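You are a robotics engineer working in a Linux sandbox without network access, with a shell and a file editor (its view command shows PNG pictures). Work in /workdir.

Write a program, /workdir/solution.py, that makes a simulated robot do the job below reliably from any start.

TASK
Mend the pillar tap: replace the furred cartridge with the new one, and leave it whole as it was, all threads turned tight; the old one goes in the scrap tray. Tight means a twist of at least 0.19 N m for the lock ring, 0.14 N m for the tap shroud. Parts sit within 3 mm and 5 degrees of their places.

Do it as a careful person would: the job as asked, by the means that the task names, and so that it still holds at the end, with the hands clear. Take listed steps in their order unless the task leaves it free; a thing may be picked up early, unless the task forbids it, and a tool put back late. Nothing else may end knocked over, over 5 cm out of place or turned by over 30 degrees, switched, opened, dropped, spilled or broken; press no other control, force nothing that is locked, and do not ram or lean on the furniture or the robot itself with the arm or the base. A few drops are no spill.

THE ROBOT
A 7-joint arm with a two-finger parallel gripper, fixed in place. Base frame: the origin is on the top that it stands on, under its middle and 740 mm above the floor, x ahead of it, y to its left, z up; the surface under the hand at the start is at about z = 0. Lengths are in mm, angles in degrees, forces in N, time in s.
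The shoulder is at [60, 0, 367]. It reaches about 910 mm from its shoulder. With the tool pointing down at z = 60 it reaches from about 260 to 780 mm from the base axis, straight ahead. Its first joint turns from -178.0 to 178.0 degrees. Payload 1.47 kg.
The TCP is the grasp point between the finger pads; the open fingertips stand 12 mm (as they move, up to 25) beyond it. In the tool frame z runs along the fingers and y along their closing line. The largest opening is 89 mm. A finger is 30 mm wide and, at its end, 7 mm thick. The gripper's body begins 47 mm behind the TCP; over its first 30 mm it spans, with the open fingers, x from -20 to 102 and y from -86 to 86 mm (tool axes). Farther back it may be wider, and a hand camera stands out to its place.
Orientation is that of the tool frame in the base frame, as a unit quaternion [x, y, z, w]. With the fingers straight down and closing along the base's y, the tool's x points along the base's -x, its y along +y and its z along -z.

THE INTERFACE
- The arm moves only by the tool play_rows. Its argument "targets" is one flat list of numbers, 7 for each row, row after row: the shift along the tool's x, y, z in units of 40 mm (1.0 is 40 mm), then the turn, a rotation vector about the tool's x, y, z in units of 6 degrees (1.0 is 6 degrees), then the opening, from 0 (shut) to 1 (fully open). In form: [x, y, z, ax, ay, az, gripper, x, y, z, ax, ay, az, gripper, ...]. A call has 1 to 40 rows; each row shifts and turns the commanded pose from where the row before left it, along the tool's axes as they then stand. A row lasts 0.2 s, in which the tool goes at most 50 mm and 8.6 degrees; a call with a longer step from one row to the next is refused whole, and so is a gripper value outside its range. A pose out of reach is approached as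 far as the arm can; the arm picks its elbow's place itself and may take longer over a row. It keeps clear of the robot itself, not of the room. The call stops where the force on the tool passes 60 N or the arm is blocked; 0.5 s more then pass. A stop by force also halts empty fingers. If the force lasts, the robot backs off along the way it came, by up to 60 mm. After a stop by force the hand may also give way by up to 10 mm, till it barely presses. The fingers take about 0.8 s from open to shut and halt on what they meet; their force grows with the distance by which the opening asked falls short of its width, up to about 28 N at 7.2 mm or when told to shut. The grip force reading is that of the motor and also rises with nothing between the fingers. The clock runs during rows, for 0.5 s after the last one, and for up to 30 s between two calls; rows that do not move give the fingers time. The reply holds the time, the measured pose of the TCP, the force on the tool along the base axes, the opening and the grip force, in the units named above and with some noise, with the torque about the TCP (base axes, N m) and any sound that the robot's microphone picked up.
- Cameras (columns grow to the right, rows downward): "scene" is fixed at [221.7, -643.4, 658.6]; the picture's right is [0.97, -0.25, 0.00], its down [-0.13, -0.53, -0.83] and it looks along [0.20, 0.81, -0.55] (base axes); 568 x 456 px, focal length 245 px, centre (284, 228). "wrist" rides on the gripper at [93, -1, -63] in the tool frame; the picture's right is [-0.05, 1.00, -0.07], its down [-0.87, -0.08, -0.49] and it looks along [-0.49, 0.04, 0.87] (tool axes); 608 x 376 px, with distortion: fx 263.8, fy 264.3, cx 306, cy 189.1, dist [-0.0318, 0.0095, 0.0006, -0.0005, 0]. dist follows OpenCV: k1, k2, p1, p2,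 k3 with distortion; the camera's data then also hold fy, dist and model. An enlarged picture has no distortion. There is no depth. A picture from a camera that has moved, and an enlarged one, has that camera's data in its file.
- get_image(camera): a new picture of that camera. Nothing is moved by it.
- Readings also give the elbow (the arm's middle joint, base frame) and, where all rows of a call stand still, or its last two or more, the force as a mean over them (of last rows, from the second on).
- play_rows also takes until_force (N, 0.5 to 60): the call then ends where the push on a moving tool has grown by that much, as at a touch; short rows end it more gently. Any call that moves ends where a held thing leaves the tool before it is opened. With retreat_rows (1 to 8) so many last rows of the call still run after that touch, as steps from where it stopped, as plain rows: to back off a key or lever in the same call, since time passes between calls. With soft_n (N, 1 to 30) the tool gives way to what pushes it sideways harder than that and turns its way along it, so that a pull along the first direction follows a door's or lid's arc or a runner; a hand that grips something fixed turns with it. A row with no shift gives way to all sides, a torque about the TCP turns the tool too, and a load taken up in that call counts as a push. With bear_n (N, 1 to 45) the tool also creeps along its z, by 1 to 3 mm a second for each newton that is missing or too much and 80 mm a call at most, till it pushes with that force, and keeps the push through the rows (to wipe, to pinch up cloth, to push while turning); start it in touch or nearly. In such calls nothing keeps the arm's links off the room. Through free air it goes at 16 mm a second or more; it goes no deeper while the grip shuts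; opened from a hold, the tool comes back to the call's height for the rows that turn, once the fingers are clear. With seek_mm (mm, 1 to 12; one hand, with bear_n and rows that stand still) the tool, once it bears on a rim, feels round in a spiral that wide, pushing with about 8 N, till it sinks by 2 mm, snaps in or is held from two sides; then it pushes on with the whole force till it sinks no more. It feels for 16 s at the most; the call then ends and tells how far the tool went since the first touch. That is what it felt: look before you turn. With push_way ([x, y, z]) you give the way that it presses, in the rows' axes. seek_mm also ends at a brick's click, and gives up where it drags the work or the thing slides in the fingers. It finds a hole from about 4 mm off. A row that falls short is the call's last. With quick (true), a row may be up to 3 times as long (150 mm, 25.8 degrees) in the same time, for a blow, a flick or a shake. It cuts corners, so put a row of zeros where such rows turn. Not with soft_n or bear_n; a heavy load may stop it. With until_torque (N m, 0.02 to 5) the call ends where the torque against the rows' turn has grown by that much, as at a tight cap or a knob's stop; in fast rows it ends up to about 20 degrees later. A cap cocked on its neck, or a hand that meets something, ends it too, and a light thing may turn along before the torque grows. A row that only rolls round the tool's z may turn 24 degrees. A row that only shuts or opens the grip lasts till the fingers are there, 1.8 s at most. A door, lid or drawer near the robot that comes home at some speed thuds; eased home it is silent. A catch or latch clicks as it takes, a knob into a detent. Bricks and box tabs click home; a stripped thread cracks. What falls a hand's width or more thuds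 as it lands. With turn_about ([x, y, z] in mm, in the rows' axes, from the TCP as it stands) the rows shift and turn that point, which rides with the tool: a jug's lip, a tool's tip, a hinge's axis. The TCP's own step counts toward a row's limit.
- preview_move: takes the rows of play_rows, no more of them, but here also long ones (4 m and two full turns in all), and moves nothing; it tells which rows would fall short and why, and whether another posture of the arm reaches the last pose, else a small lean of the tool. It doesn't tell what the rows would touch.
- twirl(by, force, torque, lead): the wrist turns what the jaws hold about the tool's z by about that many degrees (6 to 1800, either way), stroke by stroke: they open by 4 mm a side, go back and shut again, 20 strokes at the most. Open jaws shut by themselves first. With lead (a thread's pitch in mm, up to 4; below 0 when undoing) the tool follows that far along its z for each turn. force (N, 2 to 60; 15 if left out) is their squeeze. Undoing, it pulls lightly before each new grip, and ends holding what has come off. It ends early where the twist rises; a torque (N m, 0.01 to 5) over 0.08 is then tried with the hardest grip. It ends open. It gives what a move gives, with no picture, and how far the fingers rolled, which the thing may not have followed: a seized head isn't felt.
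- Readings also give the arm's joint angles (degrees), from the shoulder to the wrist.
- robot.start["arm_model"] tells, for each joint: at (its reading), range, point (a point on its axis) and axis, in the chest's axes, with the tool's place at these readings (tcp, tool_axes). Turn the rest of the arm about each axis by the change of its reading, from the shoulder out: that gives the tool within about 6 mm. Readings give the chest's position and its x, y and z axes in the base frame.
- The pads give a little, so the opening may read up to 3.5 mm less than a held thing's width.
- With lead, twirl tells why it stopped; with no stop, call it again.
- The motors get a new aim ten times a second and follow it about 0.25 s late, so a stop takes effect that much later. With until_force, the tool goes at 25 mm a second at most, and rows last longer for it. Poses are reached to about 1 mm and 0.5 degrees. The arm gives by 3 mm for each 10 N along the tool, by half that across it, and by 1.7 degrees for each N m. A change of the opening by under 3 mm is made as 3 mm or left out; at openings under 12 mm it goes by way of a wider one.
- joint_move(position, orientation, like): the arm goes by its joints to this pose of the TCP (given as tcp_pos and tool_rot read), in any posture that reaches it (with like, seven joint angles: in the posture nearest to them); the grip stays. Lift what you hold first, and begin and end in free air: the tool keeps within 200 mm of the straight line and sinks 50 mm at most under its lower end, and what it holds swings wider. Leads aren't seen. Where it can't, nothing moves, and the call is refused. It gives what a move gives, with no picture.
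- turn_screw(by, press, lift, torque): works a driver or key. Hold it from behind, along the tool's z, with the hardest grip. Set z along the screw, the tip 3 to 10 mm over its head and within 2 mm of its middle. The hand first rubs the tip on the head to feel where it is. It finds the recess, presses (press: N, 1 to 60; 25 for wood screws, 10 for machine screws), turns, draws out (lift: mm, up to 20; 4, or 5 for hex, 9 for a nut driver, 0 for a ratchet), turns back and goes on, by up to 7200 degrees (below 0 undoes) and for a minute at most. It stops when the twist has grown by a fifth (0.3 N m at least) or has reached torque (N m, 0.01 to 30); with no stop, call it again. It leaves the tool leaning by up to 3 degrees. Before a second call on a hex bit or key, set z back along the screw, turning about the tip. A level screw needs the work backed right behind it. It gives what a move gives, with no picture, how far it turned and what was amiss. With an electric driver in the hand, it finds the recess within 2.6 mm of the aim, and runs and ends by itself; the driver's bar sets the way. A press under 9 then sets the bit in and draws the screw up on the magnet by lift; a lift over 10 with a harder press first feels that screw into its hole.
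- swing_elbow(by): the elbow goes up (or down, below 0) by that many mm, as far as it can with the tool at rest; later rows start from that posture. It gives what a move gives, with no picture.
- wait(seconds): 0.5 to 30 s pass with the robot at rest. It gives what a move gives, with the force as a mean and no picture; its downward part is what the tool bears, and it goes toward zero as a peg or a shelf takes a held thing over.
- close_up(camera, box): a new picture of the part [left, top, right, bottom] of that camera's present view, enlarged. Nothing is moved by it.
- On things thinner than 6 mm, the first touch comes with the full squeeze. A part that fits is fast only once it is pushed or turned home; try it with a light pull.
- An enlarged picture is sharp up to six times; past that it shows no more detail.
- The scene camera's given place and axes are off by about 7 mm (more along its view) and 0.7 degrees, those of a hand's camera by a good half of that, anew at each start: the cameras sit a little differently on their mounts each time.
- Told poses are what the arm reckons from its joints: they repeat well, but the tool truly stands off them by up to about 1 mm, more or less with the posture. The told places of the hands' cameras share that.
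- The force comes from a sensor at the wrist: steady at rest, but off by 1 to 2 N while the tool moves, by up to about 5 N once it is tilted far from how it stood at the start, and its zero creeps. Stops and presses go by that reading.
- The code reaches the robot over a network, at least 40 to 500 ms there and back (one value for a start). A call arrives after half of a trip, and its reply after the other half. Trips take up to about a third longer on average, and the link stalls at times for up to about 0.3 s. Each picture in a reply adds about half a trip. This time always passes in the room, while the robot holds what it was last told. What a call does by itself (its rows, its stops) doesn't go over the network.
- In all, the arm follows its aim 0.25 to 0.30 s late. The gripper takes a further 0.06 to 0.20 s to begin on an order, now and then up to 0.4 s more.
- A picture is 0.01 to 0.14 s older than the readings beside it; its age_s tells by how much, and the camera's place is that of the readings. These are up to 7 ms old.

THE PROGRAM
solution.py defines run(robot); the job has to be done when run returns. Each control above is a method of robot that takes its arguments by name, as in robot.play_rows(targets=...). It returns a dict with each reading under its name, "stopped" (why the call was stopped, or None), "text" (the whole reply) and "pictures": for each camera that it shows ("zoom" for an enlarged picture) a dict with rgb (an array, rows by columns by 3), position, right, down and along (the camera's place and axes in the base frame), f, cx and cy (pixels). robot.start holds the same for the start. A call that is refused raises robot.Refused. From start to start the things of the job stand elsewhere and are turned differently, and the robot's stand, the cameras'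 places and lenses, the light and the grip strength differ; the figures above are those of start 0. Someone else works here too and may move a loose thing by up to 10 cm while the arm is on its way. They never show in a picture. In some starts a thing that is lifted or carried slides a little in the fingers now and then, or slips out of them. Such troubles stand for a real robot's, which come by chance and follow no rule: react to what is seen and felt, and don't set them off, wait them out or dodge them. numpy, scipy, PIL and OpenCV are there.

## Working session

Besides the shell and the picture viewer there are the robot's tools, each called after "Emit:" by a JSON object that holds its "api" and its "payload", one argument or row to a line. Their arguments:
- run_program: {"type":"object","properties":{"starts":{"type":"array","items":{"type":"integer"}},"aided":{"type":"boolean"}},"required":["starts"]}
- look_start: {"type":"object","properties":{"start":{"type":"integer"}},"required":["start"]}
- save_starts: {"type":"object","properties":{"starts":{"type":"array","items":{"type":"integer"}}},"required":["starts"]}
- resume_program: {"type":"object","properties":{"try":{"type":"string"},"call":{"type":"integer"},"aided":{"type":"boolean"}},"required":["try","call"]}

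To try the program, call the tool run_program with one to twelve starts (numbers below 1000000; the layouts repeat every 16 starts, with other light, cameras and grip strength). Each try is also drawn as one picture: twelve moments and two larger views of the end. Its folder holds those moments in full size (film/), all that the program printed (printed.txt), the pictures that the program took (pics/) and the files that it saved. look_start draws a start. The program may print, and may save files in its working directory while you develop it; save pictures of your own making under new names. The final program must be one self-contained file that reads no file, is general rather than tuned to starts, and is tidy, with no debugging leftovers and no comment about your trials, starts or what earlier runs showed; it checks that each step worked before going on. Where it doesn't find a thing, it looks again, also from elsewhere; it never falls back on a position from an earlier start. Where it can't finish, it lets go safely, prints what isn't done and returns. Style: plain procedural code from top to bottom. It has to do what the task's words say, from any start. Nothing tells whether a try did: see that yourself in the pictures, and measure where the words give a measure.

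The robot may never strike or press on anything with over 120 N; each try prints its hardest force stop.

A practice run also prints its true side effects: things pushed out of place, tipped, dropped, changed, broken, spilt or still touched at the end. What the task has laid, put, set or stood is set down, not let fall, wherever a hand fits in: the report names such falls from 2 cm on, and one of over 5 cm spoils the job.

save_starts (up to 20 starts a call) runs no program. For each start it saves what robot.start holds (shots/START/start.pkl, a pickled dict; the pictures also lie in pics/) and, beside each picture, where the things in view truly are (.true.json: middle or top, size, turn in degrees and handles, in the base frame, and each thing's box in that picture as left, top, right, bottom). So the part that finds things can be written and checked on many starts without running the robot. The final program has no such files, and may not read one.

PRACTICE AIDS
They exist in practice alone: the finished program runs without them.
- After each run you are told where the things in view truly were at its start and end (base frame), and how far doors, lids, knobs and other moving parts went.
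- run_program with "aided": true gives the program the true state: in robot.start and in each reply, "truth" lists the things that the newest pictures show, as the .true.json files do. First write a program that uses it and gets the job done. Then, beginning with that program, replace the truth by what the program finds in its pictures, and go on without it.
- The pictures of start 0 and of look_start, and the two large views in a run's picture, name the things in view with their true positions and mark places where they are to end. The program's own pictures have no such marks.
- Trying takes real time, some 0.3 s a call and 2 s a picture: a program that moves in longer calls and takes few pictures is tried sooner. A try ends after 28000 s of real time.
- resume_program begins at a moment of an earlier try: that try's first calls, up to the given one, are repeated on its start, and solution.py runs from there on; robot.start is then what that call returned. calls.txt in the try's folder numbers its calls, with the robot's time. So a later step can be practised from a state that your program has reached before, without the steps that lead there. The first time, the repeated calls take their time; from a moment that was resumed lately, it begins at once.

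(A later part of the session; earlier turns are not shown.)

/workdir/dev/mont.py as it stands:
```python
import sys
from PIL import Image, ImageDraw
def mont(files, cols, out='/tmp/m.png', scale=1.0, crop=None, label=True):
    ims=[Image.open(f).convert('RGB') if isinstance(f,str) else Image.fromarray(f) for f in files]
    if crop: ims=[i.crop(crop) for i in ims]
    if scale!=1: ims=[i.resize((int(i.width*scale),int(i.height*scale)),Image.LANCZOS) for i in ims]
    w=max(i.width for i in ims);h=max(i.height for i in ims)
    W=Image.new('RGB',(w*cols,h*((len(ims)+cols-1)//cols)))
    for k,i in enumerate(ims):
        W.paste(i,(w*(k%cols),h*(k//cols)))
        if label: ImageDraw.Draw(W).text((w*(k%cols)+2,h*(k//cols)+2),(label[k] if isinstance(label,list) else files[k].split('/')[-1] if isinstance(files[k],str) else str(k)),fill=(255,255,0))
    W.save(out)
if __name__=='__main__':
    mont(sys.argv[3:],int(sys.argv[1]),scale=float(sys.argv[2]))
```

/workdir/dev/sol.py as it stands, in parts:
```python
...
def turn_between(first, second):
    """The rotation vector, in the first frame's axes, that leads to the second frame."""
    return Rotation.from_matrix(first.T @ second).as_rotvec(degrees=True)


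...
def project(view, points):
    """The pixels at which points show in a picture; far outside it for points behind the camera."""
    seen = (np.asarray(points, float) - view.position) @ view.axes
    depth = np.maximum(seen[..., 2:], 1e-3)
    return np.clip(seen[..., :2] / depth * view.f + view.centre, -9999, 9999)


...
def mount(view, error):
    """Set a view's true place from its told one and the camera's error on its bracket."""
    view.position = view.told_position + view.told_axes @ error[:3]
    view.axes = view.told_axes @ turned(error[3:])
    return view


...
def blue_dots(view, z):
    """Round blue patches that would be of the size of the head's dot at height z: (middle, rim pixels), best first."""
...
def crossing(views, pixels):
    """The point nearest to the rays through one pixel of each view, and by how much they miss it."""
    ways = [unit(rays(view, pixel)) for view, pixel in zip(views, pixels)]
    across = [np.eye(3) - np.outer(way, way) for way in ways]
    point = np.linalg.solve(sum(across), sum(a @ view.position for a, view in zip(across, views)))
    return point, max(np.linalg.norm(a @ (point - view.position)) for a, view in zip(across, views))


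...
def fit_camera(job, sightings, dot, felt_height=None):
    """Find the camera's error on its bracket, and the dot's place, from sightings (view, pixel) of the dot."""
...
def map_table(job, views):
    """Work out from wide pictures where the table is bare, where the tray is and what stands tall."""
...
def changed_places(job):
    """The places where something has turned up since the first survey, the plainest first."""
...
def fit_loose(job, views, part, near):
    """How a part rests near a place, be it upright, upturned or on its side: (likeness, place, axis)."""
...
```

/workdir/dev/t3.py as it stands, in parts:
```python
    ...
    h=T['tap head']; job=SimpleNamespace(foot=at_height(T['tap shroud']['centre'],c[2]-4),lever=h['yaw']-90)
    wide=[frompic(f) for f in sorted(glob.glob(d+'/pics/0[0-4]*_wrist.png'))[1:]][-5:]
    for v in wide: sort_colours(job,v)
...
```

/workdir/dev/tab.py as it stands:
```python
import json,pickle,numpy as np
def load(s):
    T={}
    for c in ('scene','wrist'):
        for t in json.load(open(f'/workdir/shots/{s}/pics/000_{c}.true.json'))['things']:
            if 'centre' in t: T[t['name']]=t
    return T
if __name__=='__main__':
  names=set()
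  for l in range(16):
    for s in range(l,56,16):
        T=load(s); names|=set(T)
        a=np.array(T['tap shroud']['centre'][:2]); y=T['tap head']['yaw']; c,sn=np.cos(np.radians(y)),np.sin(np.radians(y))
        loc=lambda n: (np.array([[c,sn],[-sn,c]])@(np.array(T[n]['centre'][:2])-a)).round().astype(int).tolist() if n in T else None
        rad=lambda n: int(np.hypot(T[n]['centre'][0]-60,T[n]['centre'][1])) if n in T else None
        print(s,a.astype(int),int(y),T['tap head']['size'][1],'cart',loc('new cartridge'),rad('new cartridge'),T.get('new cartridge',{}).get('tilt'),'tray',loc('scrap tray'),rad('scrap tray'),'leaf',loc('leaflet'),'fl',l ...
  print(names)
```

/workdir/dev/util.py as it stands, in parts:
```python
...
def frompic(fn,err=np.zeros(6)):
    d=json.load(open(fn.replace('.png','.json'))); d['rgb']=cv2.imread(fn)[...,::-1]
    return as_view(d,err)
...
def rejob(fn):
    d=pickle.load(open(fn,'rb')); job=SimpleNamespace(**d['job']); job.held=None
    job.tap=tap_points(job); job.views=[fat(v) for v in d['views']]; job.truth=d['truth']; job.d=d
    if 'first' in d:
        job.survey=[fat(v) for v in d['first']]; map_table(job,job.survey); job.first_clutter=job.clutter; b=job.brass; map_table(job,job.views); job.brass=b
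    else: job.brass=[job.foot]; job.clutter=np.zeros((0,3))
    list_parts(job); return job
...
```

Emit:
{"api": "run_program", "payload": {
  "starts": [106,107,108,109,110,111,112,113,114,115,116,117]
}}

```text
start 106: the program ran to its end; ended at 901 s after 504 calls; force stops 0; side effects: none; picture: runs/045_start106/film.png
truly, at the start (base frame, mm): new cartridge middle [405.0, 153.0, 22.0], turned 162.0 degrees; tap shroud middle [470.0, 264.0, 111.0], turned 101.0 degrees; tap head middle [474.0, 248.0, 143.0], turned 13.0 degrees; scrap tray top [742.0, 305.0, -4.0], turned 30.0 degrees; hand wash flask middle [95.0, 344.0, 52.0], turned 22.0 degrees; leaflet middle [496.0, 482.0, 116.0], turned 14.0 degrees
truly, at the end (base frame, mm): tap shroud middle [470.0, 264.0, 111.0], turned 161.0 degrees; tap head middle [474.0, 248.0, 143.0], turned 12.0 degrees; furred cartridge middle [732.0, 303.0, 26.0], turned -87.0 degrees; scrap tray top [742.0, 305.0, -4.0], turned 30.0 degrees; leaflet middle [496.0, 482.0, 116.0], turned 14.0 degrees; scrap tray middle [742.0, 305.0, 4.0], turned 30.0 degrees; shampoo flask middle [400.0, 51.0, 52.0], turned 18.0 degrees
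The tap is mended.

start 107: the program ran to its end; ended at 912 s after 521 calls; force stops 0; side effects: none; picture: runs/045_start107/film.png
truly, at the start (base frame, mm): new cartridge middle [615.0, -55.0, 33.0], turned 151.0 degrees; tap shroud middle [501.0, -100.0, 135.0], turned -12.0 degrees; tap head middle [498.0, -118.0, 172.0], turned -12.0 degrees; scrap tray top [779.0, -225.0, 3.0], turned -167.0 degrees; shampoo flask middle [286.0, -312.0, 59.0], turned 20.0 degrees
truly, at the end (base frame, mm): tap shroud middle [501.0, -100.0, 135.0], turned 99.0 degrees; tap head middle [498.0, -118.0, 172.0], turned -11.0 degrees; furred cartridge middle [762.0, -228.0, 37.0], turned -86.0 degrees; scrap tray top [779.0, -225.0, 3.0], turned -167.0 degrees; scrap tray middle [779.0, -225.0, 11.0], turned -167.0 degrees; leaflet middle [655.0, 88.0, 131.0], turned -12.0 degrees
The tap is mended.

start 108: the program ran to its end; ended at 1158 s after 570 calls; force stops 0; side effects: none; picture: runs/045_start108/film.png
truly, at the start (base frame, mm): new cartridge middle [784.0, 215.0, 31.0], turned -107.0 degrees; tap shroud middle [499.0, 175.0, 124.0], turned -157.0 degrees; tap head middle [502.0, 158.0, 157.0], turned 12.0 degrees; scrap tray top [676.0, 237.0, 4.0], turned 121.0 degrees; leaflet middle [419.0, 461.0, 131.0], turned 8.0 degrees; hand wash flask middle [170.0, 301.0, 60.0], turned 22.0 degrees
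truly, at the end (base frame, mm): tap shroud middle [499.0, 175.0, 124.0], turned 113.0 degrees; tap head middle [502.0, 158.0, 157.0], turned 12.0 degrees; furred cartridge middle [676.0, 239.0, 35.0], turned -68.0 degrees; scrap tray top [676.0, 237.0, 4.0], turned 121.0 degrees; scrap tray middle [676.0, 237.0, 12.0], turned 121.0 degrees; leaflet middle [419.0, 461.0, 131.0], turned 8.0 degrees
The tap is mended.

start 109: the program ran to its end; ended at 1036 s after 509 calls; force stops 0; side effects: none; picture: runs/045_start109/film.png
truly, at the start (base frame, mm): new cartridge middle [645.0, 12.0, 23.0], turned -178.0 degrees; tap shroud middle [461.0, 9.0, 114.0], turned -10.0 degrees; tap head middle [458.0, -8.0, 148.0], turned -10.0 degrees; scrap tray top [688.0, -108.0, -4.0], turned 90.0 degrees; shampoo flask middle [259.0, -211.0, 52.0], turned -79.0 degrees
truly, at the end (base frame, mm): tap shroud middle [461.0, 9.0, 114.0], turned 49.0 degrees; tap head middle [458.0, -8.0, 148.0], turned -10.0 degrees; furred cartridge middle [690.0, -108.0, 27.0], turned -100.0 degrees; scrap tray top [688.0, -108.0, -4.0], turned 90.0 degrees; scrap tray middle [688.0, -108.0, 4.0], turned 90.0 degrees; leaflet middle [596.0, 246.0, 118.0], turned -7.0 degrees
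The tap is mended.

start 110: the program ran to its end; ended at 1085 s after 623 calls; force stops 0; side effects: none; picture: runs/045_start110/film.png
truly, at the start (base frame, mm): new cartridge middle [315.0, -324.0, 28.0], turned -162.0 degrees; tap shroud middle [434.0, -279.0, 125.0], turned -155.0 degrees; tap head middle [437.0, -261.0, 160.0], turned 169.0 degrees; scrap tray top [192.0, -306.0, -1.0], turned 151.0 degrees; scrap tray middle [192.0, -306.0, 7.0], turned 151.0 degrees
truly, at the end (base frame, mm): tap shroud middle [434.0, -279.0, 125.0], turned 169.0 degrees; tap head middle [437.0, -261.0, 160.0], turned 169.0 degrees; furred cartridge middle [194.0, -307.0, 32.0], turned 170.0 degrees; scrap tray top [193.0, -307.0, -1.0], turned 151.0 degrees; scrap tray middle [193.0, -307.0, 7.0], turned 151.0 degrees; leaflet middle [353.0, -553.0, 135.0], turned 163.0 degrees
Trying again, as the head is no longer where it was
The tap is mended.

start 111: the program ran to its end; ended at 1107 s after 574 calls; force stops 0; side effects: none; picture: runs/045_start111/film.png
truly, at the start (base frame, mm): new cartridge middle [459.0, 294.0, 28.0], turned -40.0 degrees; tap shroud middle [436.0, 373.0, 127.0], turned -73.0 degrees; tap head middle [426.0, 389.0, 163.0], turned -148.0 degrees; scrap tray top [280.0, 351.0, -1.0], turned 83.0 degrees; leaflet middle [466.0, 89.0, 118.0], turned -161.0 degrees; scrap tray middle [280.0, 351.0, 7.0], turned 83.0 degrees
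truly, at the end (base frame, mm): tap shroud middle [436.0, 373.0, 127.0], turned -131.0 degrees; tap head middle [426.0, 389.0, 163.0], turned -148.0 degrees; furred cartridge middle [281.0, 350.0, 32.0], turned -75.0 degrees; scrap tray top [280.0, 351.0, -1.0], turned 83.0 degrees; scrap tray middle [280.0, 351.0, 7.0], turned 83.0 degrees; leaflet middle [466.0, 89.0, 118.0], turned -161.0 degrees; shampoo flask middle [421.0, 629.0, 55.0], turned -121.0 degrees
The tap is mended.

start 112: the program ran to its end; ended at 975 s after 543 calls; force stops 0; side effects: none; picture: runs/045_start112/film.png
truly, at the start (base frame, mm): new cartridge middle [614.0, 179.0, 32.0], turned -95.0 degrees; tap shroud middle [468.0, 89.0, 128.0], turned 137.0 degrees; tap head middle [465.0, 72.0, 162.0], turned -10.0 degrees; scrap tray top [652.0, 56.0, 4.0], turned 122.0 degrees; shampoo flask middle [277.0, -57.0, 60.0], turned -4.0 degrees
truly, at the end (base frame, mm): tap shroud middle [468.0, 89.0, 128.0], turned 43.0 degrees; tap head middle [465.0, 72.0, 162.0], turned -11.0 degrees; furred cartridge middle [652.0, 58.0, 36.0], turned -76.0 degrees; scrap tray top [652.0, 56.0, 4.0], turned 122.0 degrees; scrap tray middle [652.0, 56.0, 11.0], turned 122.0 degrees; leaflet middle [571.0, 366.0, 132.0], turned -8.0 degrees
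The tap is mended.

start 113: the program ran to its end; ended at 1042 s after 551 calls; force stops 0; side effects: none; picture: runs/045_start113/film.png
truly, at the start (base frame, mm): new cartridge middle [462.0, 184.0, 25.0], turned -49.0 degrees; tap shroud middle [364.0, 108.0, 122.0], turned 98.0 degrees; tap head middle [367.0, 91.0, 157.0], turned 10.0 degrees; scrap tray top [546.0, 108.0, -3.0], turned -14.0 degrees; leaflet middle [352.0, 333.0, 133.0], turned 12.0 degrees
truly, at the end (base frame, mm): tap shroud middle [364.0, 108.0, 122.0], turned 122.0 degrees; tap head middle [367.0, 90.0, 157.0], turned 9.0 degrees; furred cartridge middle [545.0, 108.0, 30.0], turned -28.0 degrees; scrap tray top [546.0, 108.0, -3.0], turned -14.0 degrees; scrap tray middle [546.0, 108.0, 6.0], turned -14.0 degrees; leaflet middle [352.0, 333.0, 133.0], turned 12.0 degrees
The tap is mended.

start 114: the program ran to its end; ended at 1178 s after 595 calls; force stops 0; side effects: none; picture: runs/045_start114/film.png
truly, at the start (base frame, mm): new cartridge middle [431.0, -306.0, 23.0], turned -110.0 degrees; tap shroud middle [297.0, -276.0, 119.0], turned -43.0 degrees; tap head middle [285.0, -289.0, 155.0], turned -43.0 degrees; scrap tray top [355.0, -423.0, -6.0], turned 124.0 degrees; shampoo flask middle [-1.0, -367.0, 50.0], turned -92.0 degrees
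truly, at the end (base frame, mm): tap shroud middle [297.0, -276.0, 119.0], turned 93.0 degrees; tap head middle [285.0, -289.0, 155.0], turned -43.0 degrees; furred cartridge middle [353.0, -425.0, 27.0], turned -127.0 degrees; scrap tray top [355.0, -423.0, -6.0], turned 124.0 degrees; scrap tray middle [355.0, -423.0, 2.0], turned 124.0 degrees
Trying again, as the lever does not point as it did
The tap is mended.

start 115: the program ran to its end; ended at 1179 s after 559 calls; force stops 0; side effects: none; picture: runs/045_start115/film.png
truly, at the start (base frame, mm): new cartridge middle [657.0, 155.0, 31.0], turned -118.0 degrees; tap shroud middle [503.0, 98.0, 122.0], turned 159.0 degrees; tap head middle [502.0, 81.0, 155.0], turned -2.0 degrees; scrap tray top [787.0, 95.0, 4.0], turned 15.0 degrees; hand wash flask middle [285.0, 300.0, 60.0], turned 33.0 degrees; leaflet middle [604.0, 345.0, 124.0], turned -15.0 degrees
truly, at the end (base frame, mm): tap shroud middle [503.0, 98.0, 122.0], turned 28.0 degrees; tap head middle [503.0, 81.0, 155.0], turned -2.0 degrees; furred cartridge middle [782.0, 98.0, 34.0], turned -88.0 degrees; scrap tray top [787.0, 95.0, 4.0], turned 15.0 degrees; scrap tray middle [787.0, 95.0, 11.0], turned 15.0 degrees; leaflet middle [604.0, 345.0, 124.0], turned -15.0 degrees
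The tap is mended.

start 116: the program ran to its end; ended at 1253 s after 642 calls; force stops 0; side effects: none; picture: runs/045_start116/film.png
truly, at the start (base frame, mm): new cartridge middle [70.0, 599.0, 31.0], turned -175.0 degrees; tap shroud middle [126.0, 639.0, 126.0], turned -76.0 degrees; tap head middle [109.0, 634.0, 160.0], turned -76.0 degrees; scrap tray top [126.0, 362.0, 3.0], turned -88.0 degrees; leaflet middle [347.0, 608.0, 129.0], turned -74.0 degrees
truly, at the end (base frame, mm): tap shroud middle [126.0, 639.0, 126.0], turned 52.0 degrees; tap head middle [109.0, 634.0, 160.0], turned -76.0 degrees; furred cartridge middle [126.0, 362.0, 35.0], turned -70.0 degrees; scrap tray top [126.0, 363.0, 3.0], turned -88.0 degrees; scrap tray middle [126.0, 363.0, 10.0], turned -88.0 degrees; leaflet middle [347.0, 608.0, 129.0], turned -74.0 degrees
Trying again, as the lock ring is no longer where it was
The tap is mended.

start 117: the program ran to its end; ended at 1218 s after 602 calls; force stops 0; side effects: none; picture: runs/045_start117/film.png
truly, at the start (base frame, mm): new cartridge middle [333.0, 347.0, 24.0], turned 176.0 degrees; tap shroud middle [340.0, 269.0, 124.0], turned -150.0 degrees; tap head middle [350.0, 254.0, 159.0], turned 33.0 degrees; scrap tray top [529.0, 336.0, -5.0], turned -75.0 degrees; shampoo flask middle [298.0, 54.0, 51.0], turned 10.0 degrees
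truly, at the end (base frame, mm): tap shroud middle [340.0, 269.0, 123.0], turned 90.0 degrees; tap head middle [350.0, 254.0, 159.0], turned 32.0 degrees; furred cartridge middle [529.0, 338.0, 29.0], turned -65.0 degrees; scrap tray top [529.0, 336.0, -5.0], turned -75.0 degrees; scrap tray middle [529.0, 336.0, 4.0], turned -75.0 degrees; leaflet middle [217.0, 502.0, 121.0], turned 43.0 degrees
Trying again, as the lever does not point as it did
The tap is mended.
```

```bash
cd /workdir; cp solution.py dev/final045.py; ls runs/045_start106; head -5 runs/045_start106/calls.txt | cut -c1-250; tail -4 runs/045_start106/calls.txt | cut -c1-250; python3 - <<'EOF'
import cv2,numpy as np
ims=[]
for s in range(106,118):
    im=cv2.imread(f'/workdir/runs/045_start{s}/film.png')[600:1000,640:1280]
    im=cv2.resize(im,(512,320),interpolation=cv2.INTER_AREA); cv2.putText(im,str(s),(5,310),0,.8,(255,255,255),2); ims.append(im)
cv2.imwrite('/tmp/ends.png',np.vstack([np.hstack(ims[i:i+3]) for i in range(0,12,3)]))
EOF
```

```text
calls.txt
film
film.png
pics
printed.txt
solution.py
1 1.0 s play_rows
2 2.1 s joint_move
3 5.0 s play_rows
4 5.1 s close_up
5 8.0 s play_rows
501 897.3 s swing_elbow
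502 898.1 s play_rows
503 898.2 s close_up
504 900.5 s play_rows
```

View /tmp/ends.png

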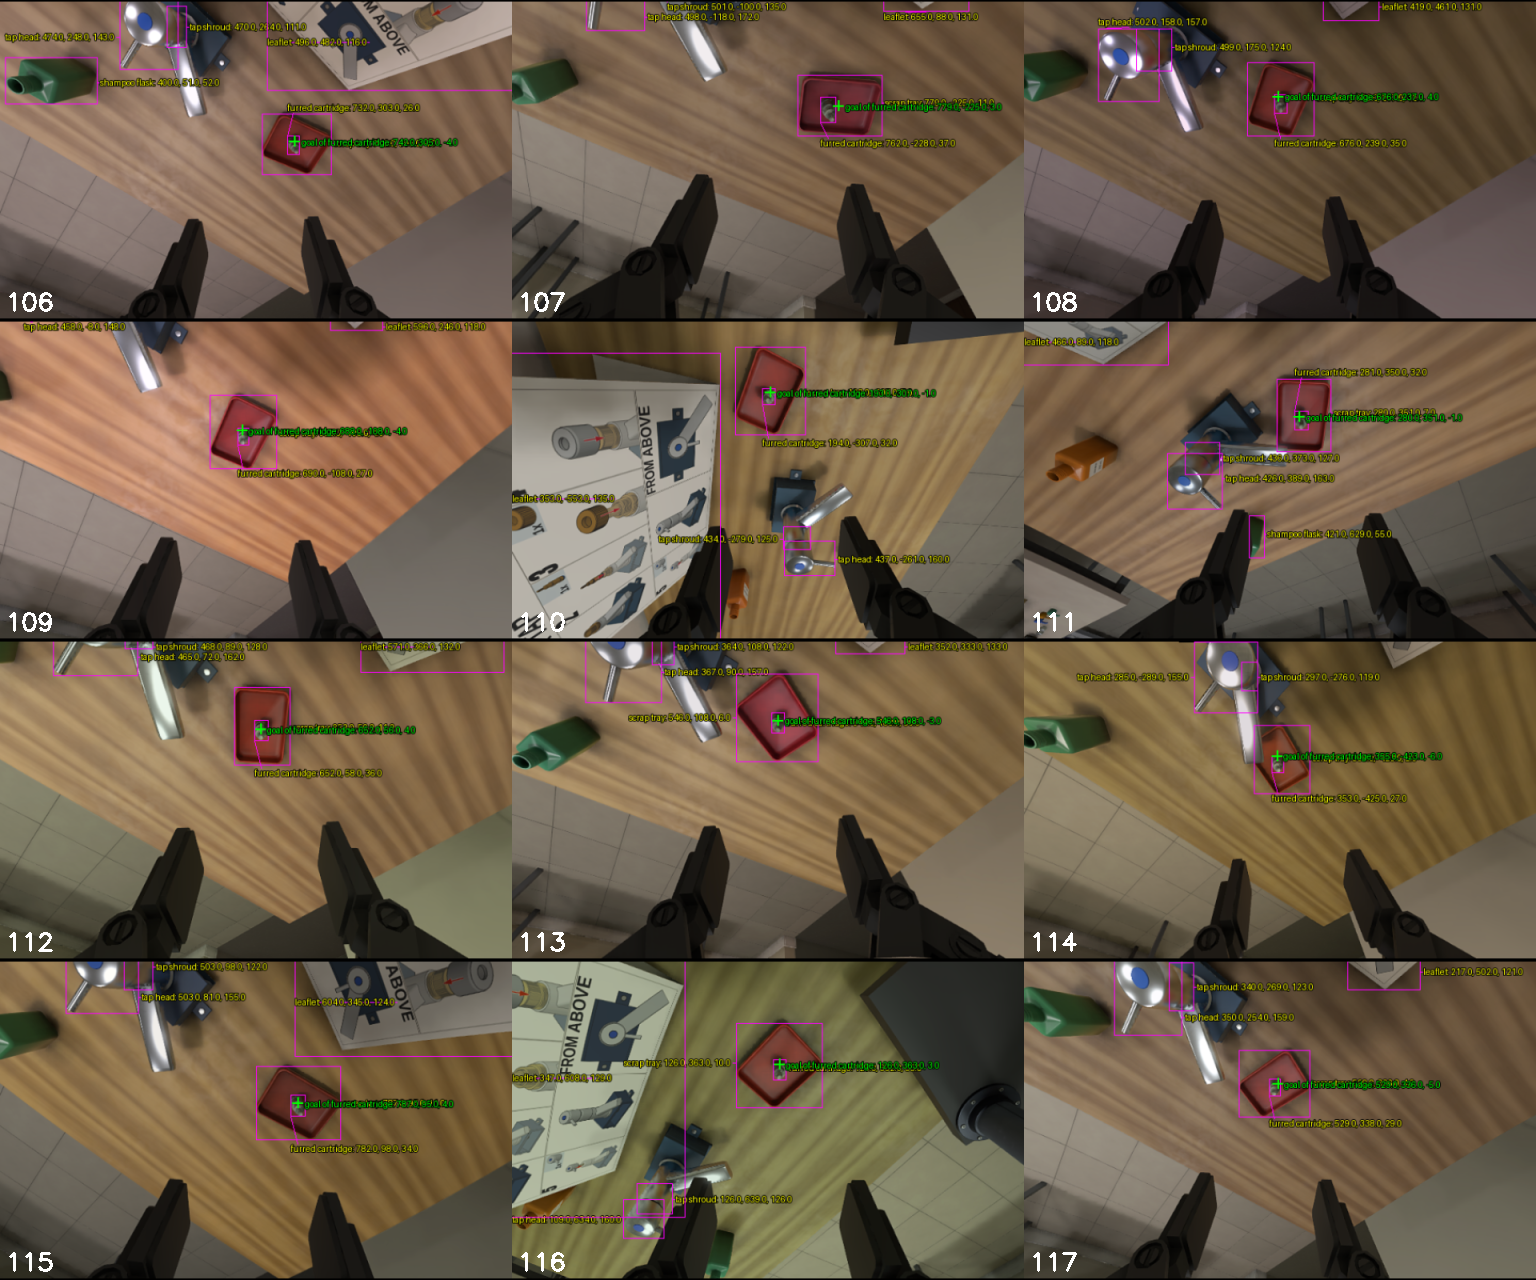

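Emit:
{"api": "run_program", "payload": {
  "starts": [101,118,119,120,121,122,123,124,125,126,127,128]
}}

```text
start 101: the program ran to its end; ended at 2529 s after 1669 calls; force stops 0; side effects: none; picture: runs/046_start101/film.png
truly, at the start (base frame, mm): new cartridge middle [333.0, 347.0, 24.0], turned 176.0 degrees; tap shroud middle [340.0, 269.0, 124.0], turned -150.0 degrees; tap head middle [350.0, 254.0, 159.0], turned 33.0 degrees; scrap tray top [529.0, 336.0, -5.0], turned -75.0 degrees; shampoo flask middle [298.0, 54.0, 51.0], turned 10.0 degrees
truly, at the end (base frame, mm): new cartridge middle [333.0, 347.0, 24.0], turned 176.0 degrees; lock ring middle [489.0, 59.0, -1.0], turned 173.0 degrees; tap shroud middle [529.0, 169.0, 8.0], turned 65.0 degrees; tap head middle [407.0, 130.0, 9.0], turned -7.0 degrees; furred cartridge middle [446.0, 221.0, 2.0], turned 37.0 degrees; scrap tray top [540.0, 336.0, -5.0], turned -71.0 degrees; shampoo flask middle [298.0, 54.0, 51.0], turned 10.0 degrees
Trying again, as the furred cartridge slipped
Trying again, as the furred cartridge is not to be seen
Trying again, as the furred cartridge is not to be seen
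Trying again, as the furred cartridge is not to be seen
Trying again, as the furred cartridge is not to be seen
Trying again, as the furred cartridge is not to be seen
Trying again, as the furred cartridge is not to be seen
Trying again, as the furred cartridge is not to be seen
Trying again, as the furred cartridge is not to be seen
Stopped, as the furred cartridge is not to be seen. Not done: put the furred cartridge in the scrap tray; push in the new cartridge; screw the lock ring tight; screw the shroud tight; snap on the head.

start 118: the program ran to its end; ended at 947 s after 509 calls; force stops 0; side effects: none; picture: runs/046_start118/film.png
truly, at the start (base frame, mm): new cartridge middle [592.0, 31.0, 28.0], turned 161.0 degrees; tap shroud middle [419.0, 78.0, 124.0], turned 162.0 degrees; tap head middle [418.0, 60.0, 158.0], turned -4.0 degrees; scrap tray top [656.0, -21.0, -1.0], turned 84.0 degrees; shampoo flask middle [255.0, -156.0, 56.0], turned -7.0 degrees; leaflet middle [539.0, 291.0, 132.0], turned -18.0 degrees; scrap tray middle [656.0, -21.0, 7.0], turned 84.0 degrees
truly, at the end (base frame, mm): tap shroud middle [419.0, 78.0, 123.0], turned 56.0 degrees; tap head middle [418.0, 60.0, 158.0], turned -3.0 degrees; furred cartridge middle [655.0, -17.0, 31.0], turned -109.0 degrees; scrap tray top [656.0, -21.0, -1.0], turned 84.0 degrees; scrap tray middle [656.0, -21.0, 7.0], turned 84.0 degrees; leaflet middle [539.0, 291.0, 132.0], turned -18.0 degrees
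The tap is mended.

start 119: the program ran to its end; ended at 1095 s after 572 calls; force stops 0; side effects: none; picture: runs/046_start119/film.png
truly, at the start (base frame, mm): new cartridge middle [391.0, 44.0, 29.0], turned 56.0 degrees; tap shroud middle [438.0, -16.0, 122.0], turned 36.0 degrees; tap head middle [436.0, -33.0, 156.0], turned -5.0 degrees; scrap tray top [574.0, 40.0, 2.0], turned -114.0 degrees; shampoo flask middle [308.0, -258.0, 58.0], turned -31.0 degrees
truly, at the end (base frame, mm): tap shroud middle [438.0, -16.0, 122.0], turned 104.0 degrees; tap head middle [436.0, -33.0, 156.0], turned -5.0 degrees; furred cartridge middle [576.0, 40.0, 34.0], turned -100.0 degrees; scrap tray top [574.0, 40.0, 2.0], turned -114.0 degrees; leaflet middle [544.0, 263.0, 134.0], turned -6.0 degrees; scrap tray middle [574.0, 40.0, 11.0], turned -114.0 degrees
The tap is mended.

start 120: the program ran to its end; ended at 1125 s after 564 calls; force stops 0; side effects: none; picture: runs/046_start120/film.png
truly, at the start (base frame, mm): new cartridge middle [461.0, -5.0, 24.0], turned -173.0 degrees; tap shroud middle [529.0, 82.0, 119.0], turned -109.0 degrees; tap head middle [531.0, 65.0, 152.0], turned 7.0 degrees; scrap tray top [721.0, 184.0, -3.0], turned -80.0 degrees; shampoo flask middle [434.0, -174.0, 52.0], turned 20.0 degrees
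truly, at the end (base frame, mm): tap shroud middle [529.0, 82.0, 118.0], turned 111.0 degrees; tap head middle [531.0, 65.0, 152.0], turned 8.0 degrees; furred cartridge middle [721.0, 187.0, 28.0], turned -78.0 degrees; scrap tray top [722.0, 184.0, -3.0], turned -80.0 degrees; scrap tray middle [722.0, 184.0, 5.0], turned -80.0 degrees; leaflet middle [517.0, 390.0, 132.0], turned 7.0 degrees
The tap is mended.

start 121: the program ran to its end; ended at 1159 s after 523 calls; force stops 0; side effects: none; picture: runs/046_start121/film.png
truly, at the start (base frame, mm): new cartridge middle [494.0, 367.0, 30.0], turned -50.0 degrees; tap shroud middle [505.0, 270.0, 120.0], turned -141.0 degrees; tap head middle [508.0, 254.0, 152.0], turned 11.0 degrees; scrap tray top [717.0, 214.0, 4.0], turned 22.0 degrees; shampoo flask middle [381.0, 4.0, 60.0], turned 47.0 degrees
truly, at the end (base frame, mm): tap shroud middle [505.0, 270.0, 119.0], turned 165.0 degrees; tap head middle [508.0, 254.0, 152.0], turned 11.0 degrees; furred cartridge middle [718.0, 214.0, 34.0], turned 9.0 degrees; scrap tray top [718.0, 214.0, 4.0], turned 22.0 degrees; scrap tray middle [718.0, 214.0, 13.0], turned 22.0 degrees; leaflet middle [576.0, 571.0, 140.0], turned 3.0 degrees
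The tap is mended.

start 122: the program ran to its end; ended at 1109 s after 522 calls; force stops 0; side effects: none; picture: runs/046_start122/film.png
truly, at the start (base frame, mm): new cartridge middle [405.0, 153.0, 22.0], turned 162.0 degrees; tap shroud middle [470.0, 264.0, 111.0], turned 101.0 degrees; tap head middle [474.0, 248.0, 143.0], turned 13.0 degrees; scrap tray top [742.0, 305.0, -4.0], turned 30.0 degrees; shampoo flask middle [400.0, 51.0, 52.0], turned 18.0 degrees
truly, at the end (base frame, mm): tap shroud middle [470.0, 264.0, 111.0], turned 159.0 degrees; tap head middle [474.0, 248.0, 143.0], turned 14.0 degrees; furred cartridge middle [735.0, 308.0, 26.0], turned -86.0 degrees; scrap tray top [742.0, 305.0, -4.0], turned 30.0 degrees; leaflet middle [496.0, 482.0, 116.0], turned 14.0 degrees; scrap tray middle [742.0, 305.0, 4.0], turned 30.0 degrees; shampoo flask middle [400.0, 51.0, 52.0], turned 18.0 degrees
The tap is mended.

start 123: the program ran to its end; ended at 986 s after 536 calls; force stops 0; side effects: none; picture: runs/046_start123/film.png
truly, at the start (base frame, mm): new cartridge middle [615.0, -55.0, 33.0], turned 151.0 degrees; tap shroud middle [501.0, -100.0, 135.0], turned -12.0 degrees; tap head middle [498.0, -118.0, 172.0], turned -12.0 degrees; scrap tray top [779.0, -225.0, 3.0], turned -167.0 degrees; hand wash flask middle [270.0, 151.0, 59.0], turned 10.0 degrees; leaflet middle [655.0, 88.0, 131.0], turned -12.0 degrees
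truly, at the end (base frame, mm): tap shroud middle [501.0, -100.0, 135.0], turned 103.0 degrees; tap head middle [497.0, -118.0, 172.0], turned -12.0 degrees; furred cartridge middle [765.0, -216.0, 37.0], turned -84.0 degrees; scrap tray top [779.0, -225.0, 3.0], turned -167.0 degrees; scrap tray middle [779.0, -225.0, 11.0], turned -167.0 degrees; leaflet middle [655.0, 88.0, 131.0], turned -12.0 degrees
The tap is mended.

start 124: the program ran to its end; ended at 1151 s after 569 calls; force stops 0; side effects: none; picture: runs/046_start124/film.png
truly, at the start (base frame, mm): new cartridge middle [784.0, 215.0, 31.0], turned -107.0 degrees; tap shroud middle [499.0, 175.0, 124.0], turned -157.0 degrees; tap head middle [502.0, 158.0, 157.0], turned 12.0 degrees; scrap tray top [676.0, 237.0, 4.0], turned 121.0 degrees; leaflet middle [419.0, 461.0, 131.0], turned 8.0 degrees; hand wash flask middle [170.0, 301.0, 60.0], turned 22.0 degrees
truly, at the end (base frame, mm): tap shroud middle [499.0, 175.0, 124.0], turned 112.0 degrees; tap head middle [502.0, 158.0, 157.0], turned 12.0 degrees; furred cartridge middle [674.0, 239.0, 35.0], turned -67.0 degrees; scrap tray top [676.0, 237.0, 4.0], turned 121.0 degrees; scrap tray middle [676.0, 237.0, 12.0], turned 121.0 degrees; leaflet middle [419.0, 461.0, 131.0], turned 8.0 degrees
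The tap is mended.

start 125: the program ran to its end; ended at 1409 s after 746 calls; force stops 0; side effects: none; picture: runs/046_start125/film.png
truly, at the start (base frame, mm): new cartridge middle [645.0, 12.0, 23.0], turned -178.0 degrees; tap shroud middle [461.0, 9.0, 114.0], turned -10.0 degrees; tap head middle [458.0, -8.0, 148.0], turned -10.0 degrees; scrap tray top [688.0, -108.0, -4.0], turned 90.0 degrees; shampoo flask middle [259.0, -211.0, 52.0], turned -79.0 degrees
truly, at the end (base frame, mm): tap shroud middle [461.0, 9.0, 114.0], turned 65.0 degrees; tap head middle [458.0, -8.0, 148.0], turned -9.0 degrees; furred cartridge middle [691.0, -110.0, 27.0], turned -89.0 degrees; scrap tray top [688.0, -108.0, -4.0], turned 90.0 degrees; scrap tray middle [688.0, -108.0, 4.0], turned 90.0 degrees; leaflet middle [596.0, 246.0, 118.0], turned -7.0 degrees
Trying again, as the head slipped
The tap is mended.

start 126: the program ran to its end; ended at 1085 s after 580 calls; force stops 0; side effects: none; picture: runs/046_start126/film.png
truly, at the start (base frame, mm): new cartridge middle [315.0, -324.0, 28.0], turned -162.0 degrees; tap shroud middle [434.0, -279.0, 125.0], turned -155.0 degrees; tap head middle [437.0, -261.0, 160.0], turned 169.0 degrees; scrap tray top [192.0, -306.0, -1.0], turned 151.0 degrees; shampoo flask middle [601.0, -119.0, 55.0], turned -144.0 degrees
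truly, at the end (base frame, mm): tap shroud middle [434.0, -279.0, 125.0], turned 170.0 degrees; tap head middle [438.0, -261.0, 160.0], turned 168.0 degrees; furred cartridge middle [194.0, -307.0, 32.0], turned 179.0 degrees; scrap tray top [192.0, -306.0, -1.0], turned 151.0 degrees; scrap tray middle [192.0, -306.0, 7.0], turned 151.0 degrees; leaflet middle [353.0, -553.0, 135.0], turned 163.0 degrees
The tap is mended.

start 127: the program ran to its end; ended at 1083 s after 573 calls; force stops 0; side effects: none; picture: runs/046_start127/film.png
truly, at the start (base frame, mm): new cartridge middle [459.0, 294.0, 28.0], turned -40.0 degrees; tap shroud middle [436.0, 373.0, 127.0], turned -73.0 degrees; tap head middle [426.0, 388.0, 163.0], turned -148.0 degrees; scrap tray top [280.0, 351.0, -1.0], turned 83.0 degrees; scrap tray middle [280.0, 351.0, 7.0], turned 83.0 degrees; leaflet middle [466.0, 89.0, 118.0], turned -161.0 degrees; shampoo flask middle [422.0, 629.0, 55.0], turned -121.0 degrees; hand wash flask middle [717.0, 394.0, 55.0], turned -128.0 degrees
truly, at the end (base frame, mm): tap shroud middle [436.0, 373.0, 127.0], turned -130.0 degrees; tap head middle [426.0, 388.0, 163.0], turned -148.0 degrees; furred cartridge middle [280.0, 349.0, 32.0], turned -74.0 degrees; scrap tray top [280.0, 351.0, -1.0], turned 83.0 degrees; scrap tray middle [280.0, 351.0, 7.0], turned 83.0 degrees; leaflet middle [466.0, 89.0, 118.0], turned -161.0 degrees; shampoo flask middle [422.0, 629.0, 55.0], turned -121.0 degrees
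The tap is mended.

start 128: the program ran to its end; ended at 1559 s after 846 calls; force stops 0; side effects: none; picture: runs/046_start128/film.png
truly, at the start (base frame, mm): new cartridge middle [614.0, 179.0, 32.0], turned -95.0 degrees; tap shroud middle [468.0, 89.0, 128.0], turned 137.0 degrees; tap head middle [465.0, 72.0, 162.0], turned -10.0 degrees; scrap tray top [652.0, 56.0, 4.0], turned 122.0 degrees
truly, at the end (base frame, mm): tap shroud middle [468.0, 89.0, 128.0], turned 52.0 degrees; tap head middle [465.0, 72.0, 162.0], turned -10.0 degrees; furred cartridge middle [654.0, 58.0, 36.0], turned -73.0 degrees; scrap tray top [652.0, 56.0, 4.0], turned 122.0 degrees; scrap tray middle [652.0, 56.0, 11.0], turned 122.0 degrees; leaflet middle [571.0, 366.0, 132.0], turned -8.0 degrees
Trying again, as the lock ring slipped
Trying again, as the head slipped
Trying again, as the lever does not point as it did
The tap is mended.
```

```bash
cd /workdir; ls runs/046_start101/pics | wc -l; ls runs/046_start101/pics | head -120 | grep png | tr '\n' ' '; grep -n get_image runs/046_start101/calls.txt | head -16 | tr '\n' ';'
```

```text
776
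000_scene.png 000_wrist.png 005_zoom.png 007_zoom.png 011_wrist.png 012_zoom.png 016_wrist.png 017_zoom.png 020_wrist.png 021_zoom.png 025_wrist.png 026_zoom.png 030_wrist.png 031_zoom.png 034_zoom.png 038_zoom.png 042_zoom.png 045_zoom.png 049_zoom.png 1001_zoom.png 1006_zoom.png 1010_zoom.png 1014_zoom.png 1017_zoom.png 1020_zoom.png 1024_zoom.png 1029_zoom.png 1033_zoom.png 1037_zoom.png 1042_zoom.png 1046_zoom.png 1049_zoom.png 1052_zoom.png 1055_zoom.png 1059_zoom.png 1063_zoom.png 1067_zoom.png 1070_zoom.png 1075_zoom.png 1078_zoom.png 1082_zoom.png 1086_wrist.png 1089_wrist.png 1092_wrist.png 1095_wrist.png 1098_wrist.png 1103_zoom.png 1108_zoom.png 1113_zoom.png 1118_zoom.png 1123_zoom.png 1127_zoom.png 1130_zoom.png 1133_zoom.png 1136_zoom.png 1139_zoom.png 1142_zoom.png 1146_zoom.png 1151_zoom.png 1156_zoom.png 9:9 12.4 s get_image;13:13 16.6 s get_image;17:17 20.6 s get_image;21:21 25.1 s get_image;25:25 29.2 s get_image;233:233 439.0 s get_image;236:236 443.0 s get_image;239:239 446.9 s get_image;242:242 450.9 s get_image;245:245 454.9 s get_image;384:384 664.4 s get_image;387:387 668.4 s get_image;390:390 672.3 s get_image;393:393 676.3 s get_image;396:396 680.2 s get_image;537:537 895.5 s get_image;
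```

View /workdir/runs/046_start101/film.png

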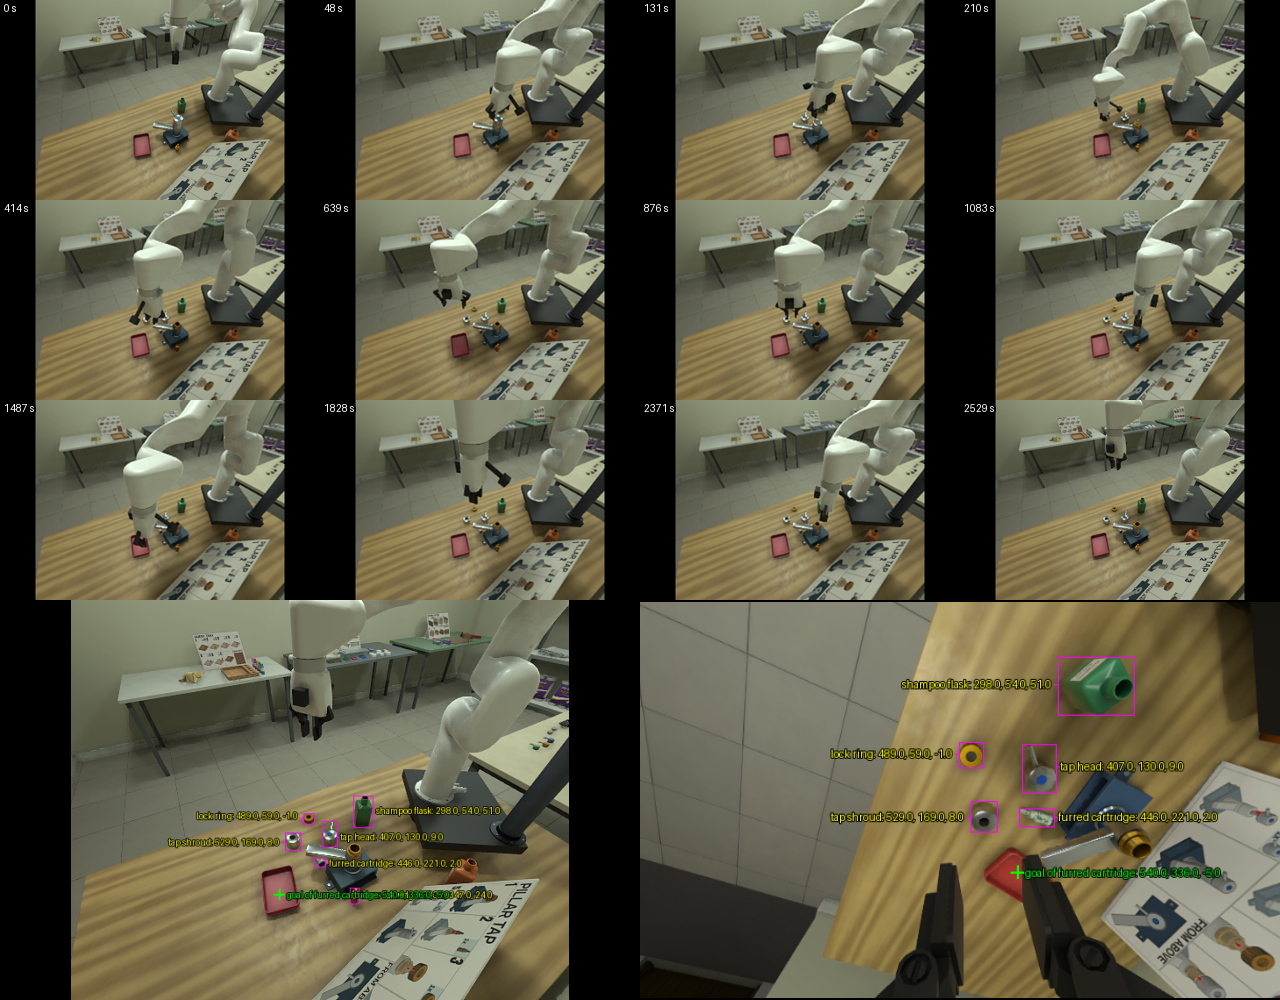

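```bash
cd /workdir && cat > dev/t7.py <<'EOF'
from util import *
fs=sorted(glob.glob('runs/046_start101/pics/*_zoom.png'),key=lambda f:int(f.split('/')[-1].split('_')[0]))
fs=[f for f in fs if 215<int(f.split('/')[-1].split('_')[0])<385]
ims=[cv2.resize(cv2.imread(f)[...,::-1],(170,125),interpolation=cv2.INTER_AREA) for f in fs]
mont(ims,9,label=[f.split('/')[-1][:3] for f in fs])
EOF
python3 dev/t7.py && echo ok
```

```text
ok
```

View /tmp/m.png

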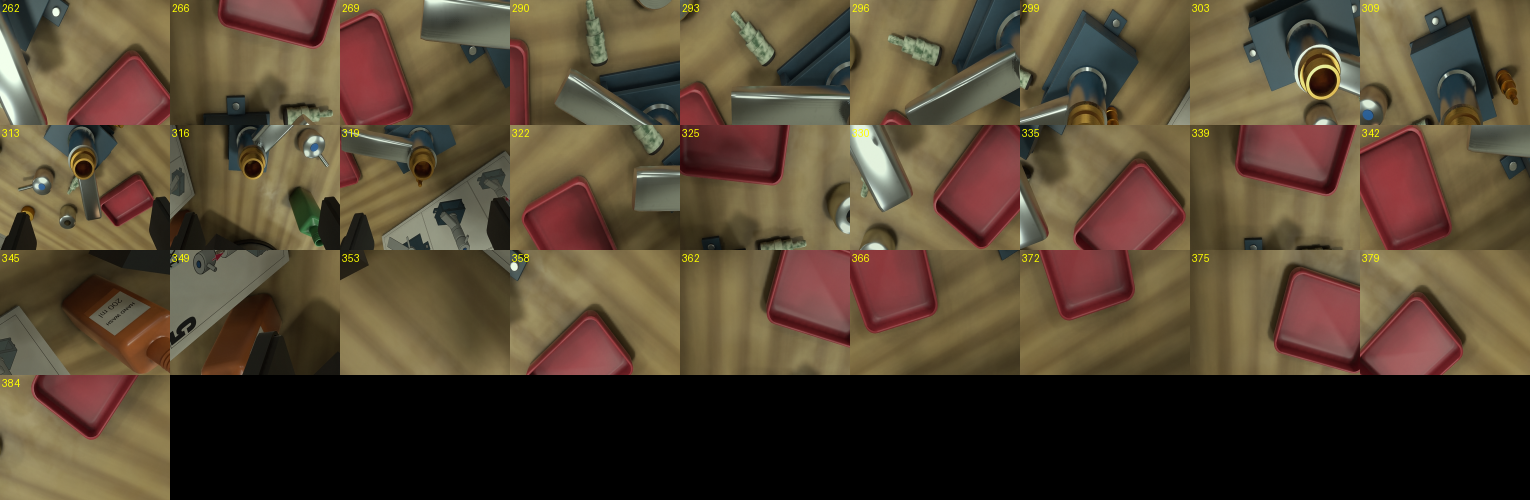

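```bash
cd /workdir && cat > dev/t7.py <<'EOF'
from util import *
job=rejob(sorted(glob.glob('runs/044_start101/sight*.pkl'))[0]); v=job.d['views'][0]
err=np.r_[v['told_axes'].T@(v['position']-v['told_position']),turn_between(v['told_axes'],v['axes'])]
P='runs/046_start101/pics/'
views=[frompic(P+'%d_zoom.png'%n,err) for n in (290,293,296)]
near,_=crossing(views,[np.array(v.rgb.shape[1::-1])/2 for v in views]); print('looked at',near)
print('as run',fit_loose(job,views,job.old,near)); print('from truth',fit_loose(job,views,job.old,np.array([446,221,0.])))
num=lambda f:int(f.split('/')[-1].split('_')[0])
W=sorted(glob.glob(P+'*_wrist.png'),key=num)[1:]
job.survey=[frompic(f,err) for f in W[:5]]; map_table(job,job.survey)
import sol
for k in (1,2,3):
    now=[frompic(f,err) for f in W[5*k:5*k+5]]; map_table(job,now); sol.survey_again=lambda j:now
    print([np.round(p[:2]).tolist() for p in sol.changed_places(job)])
ims=[]
for v in now:
    c=np.clip(project(v,[446,221,3]).astype(int),60,[548,316]); cut=lambda a:cv2.resize(a[c[1]-60:c[1]+60,c[0]-60:c[0]+60],None,fx=2,fy=2,interpolation=0)
    ims.append(np.vstack([cut(v.rgb),cut(np.dstack([v.red,v.wood,v.brass]).astype(np.uint8)*255)]))
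mont(ims,5)
EOF
python3 dev/t7.py
```

```text
looked at [432.79 247.96   9.47]
as run (np.float32(0.42910907), array([445.99, 221.81,  -8.8 ]), array([ 0.59, -0.81,  0.  ]))
from truth (np.float32(0.43032876), array([446.15, 221.85,  -8.8 ]), array([ 0.59, -0.81,  0.  ]))
[[490.0, 60.0], [538.0, 165.0], [406.0, 150.0], [433.0, 249.0], [331.0, 348.0], [61.0, 144.0], [307.0, 243.0], [505.0, 282.0], [487.0, 330.0], [481.0, 384.0], [55.0, 288.0], [517.0, 402.0], [601.0, 333.0], [607.0, 297.0], [583.0, 384.0], [559.0, 273.0]]
[[481.0, 54.0], [538.0, 162.0], [418.0, 135.0], [433.0, 249.0], [334.0, 348.0], [304.0, 291.0], [307.0, 243.0], [505.0, 282.0], [484.0, 387.0], [598.0, 288.0], [490.0, 327.0], [601.0, 333.0], [583.0, 384.0]]
[[481.0, 60.0], [541.0, 165.0], [418.0, 135.0], [334.0, 345.0], [433.0, 249.0], [298.0, 306.0], [301.0, 252.0], [-107.0, 312.0], [505.0, 279.0], [-32.0, 267.0], [481.0, 381.0], [487.0, 330.0], [34.0, 261.0], [244.0, 405.0], [607.0, 294.0], [559.0, 273.0], [-35.0, 342.0], [586.0, 375.0]]
```

```bash
cd /workdir && cat > dev/t8.py <<'EOF'
from util import *
job=rejob(sorted(glob.glob('runs/044_start101/sight*.pkl'))[0]); v=job.d['views'][0]
err0=np.r_[v['told_axes'].T@(v['position']-v['told_position']),turn_between(v['told_axes'],v['axes'])]
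P='runs/046_start101/pics/'; num=lambda f:int(f.split('/')[-1].split('_')[0])
Z=sorted(glob.glob(P+'*_zoom.png'),key=num)
job.camera_error=err0; S=[]
for f in Z:
    if 11<num(f)<50:
        v=frompic(f,err0); d=[m for m,_ in blue_dots(v,job.top[2]) if np.linalg.norm(m-job.top)<25]
        if d: S.append((v,project(v,d[0])))
top=fit_camera(job,S,job.top,job.top[2]); err=job.camera_error; print(err0,err,job.scale,job.foot)
V=[(num(f),frompic(f,err)) for f in Z if 255<num(f)<900]
k=0
while k+3<=len(V):
    views=[v for _,v in V[k:k+3]]
    try: near,miss=crossing(views,[np.array(v.rgb.shape[1::-1])/2 for v in views])
    except Exception: k+=3; continue
    if near[2]<80 and miss<10:
        s,p,a=fit_loose(job,views,job.old,near); print(V[k][0],near.round(),'%.2f'%s,p.round(),a.round(1))
    k+=3
EOF
python3 dev/t8.py
```

```text
[ 0.49 -0.83  3.65  0.    0.19  0.32] [ 0.59 -0.73  4.09 -0.    0.16  0.2 ] 1.0334231870882515 [339.89 269.87  -8.8 ]
262 [463. 321.   8.] 0.21 [488. 346.  -5.] [0.1 1.  0. ]
290 [433. 248.  10.] 0.42 [446. 222.  -9.] [ 0.6 -0.8  0. ]
299 [304. 246.  53.] 0.31 [323. 267.  36.] [0. 0. 1.]
322 [505. 279.   8.] 0.31 [514. 296.  -5.] [-0.6  0.8  0. ]
335 [487. 330.   9.] 0.30 [493. 353.  -5.] [ 0.1 -1.   0. ]
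358 [481. 384.   9.] 0.29 [508. 384.  -5.] [0.8 0.6 0. ]
372 [511. 402.   8.] 0.32 [509. 385.  -5.] [0.9 0.5 0. ]
384 [595. 288.   8.] 0.30 [591. 300.  -9.] [0. 0. 1.]
397 [601. 333.   8.] 0.29 [587. 322.  -9.] [-0.1  1.   0. ]
409 [559. 272.   9.] 0.31 [547. 282.  -5.] [1.  0.2 0. ]
422 [463. 321.   8.] 0.22 [488. 347.  -5.] [0.1 1.  0. ]
449 [433. 248.   9.] 0.36 [427. 248.  -9.] [-0.6  0.8  0. ]
458 [304. 252.  52.] 0.31 [323. 267.  36.] [0. 0. 1.]
478 [502. 282.   9.] 0.31 [513. 296.  -5.] [-0.6  0.8  0. ]
490 [481. 383.   8.] 0.30 [507. 384.  -5.] [0.8 0.6 0. ]
501 [595. 288.   8.] 0.31 [591. 300.  -9.] [0. 0. 1.]
511 [487. 330.   8.] 0.30 [492. 352.  -5.] [ 0.1 -1.   0. ]
524 [601. 332.   8.] 0.28 [591. 306.  -9.] [0. 0. 1.]
552 [583. 384.   8.] 0.30 [566. 381.  -9.] [ 0.5 -0.9  0. ]
565 [478.  62.   8.] 0.29 [480.  58.  -9.] [0. 0. 1.]
576 [463. 320.   8.] 0.22 [488. 347.  -5.] [0.1 1.  0. ]
607 [433. 248.   9.] 0.43 [446. 222.  -9.] [ 0.6 -0.8  0. ]
618 [297. 306.   9.] 0.32 [324. 325.  -9.] [0.3 1.  0. ]
644 [307. 243.  52.] 0.32 [323. 268.  36.] [0. 0. 1.]
664 [505. 282.   7.] 0.30 [515. 296.  -5.] [-0.6  0.8  0. ]
678 [487. 390.   9.] 0.32 [510. 386.  -5.] [0.9 0.5 0. ]
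713 [487. 329.   8.] 0.30 [493. 353.  -5.] [ 0.1 -1.   0. ]
726 [244. 405.   9.] 0.23 [266. 424.  -9.] [-0.6 -0.8  0. ]
743 [463. 320.   7.] 0.21 [488. 347.  -5.] [0.1 1.  0. ]
775 [433. 249.   6.] 0.36 [427. 248.  -9.] [-0.6  0.8  0. ]
786 [297. 306.  10.] 0.32 [323. 326.  -9.] [0.3 1.  0. ]
815 [304. 249.  53.] 0.32 [323. 268.  36.] [0. 0. 1.]
827 [505. 282.   9.] 0.33 [513. 297.  -5.] [-0.5  0.8  0. ]
841 [481. 380.   8.] 0.29 [508. 383.  -5.] [0.7 0.7 0. ]
853 [514. 401.   8.] 0.32 [509. 385.  -5.] [0.8 0.6 0. ]
867 [607. 297.   9.] 0.29 [591. 301.  -9.] [0. 0. 1.]
```

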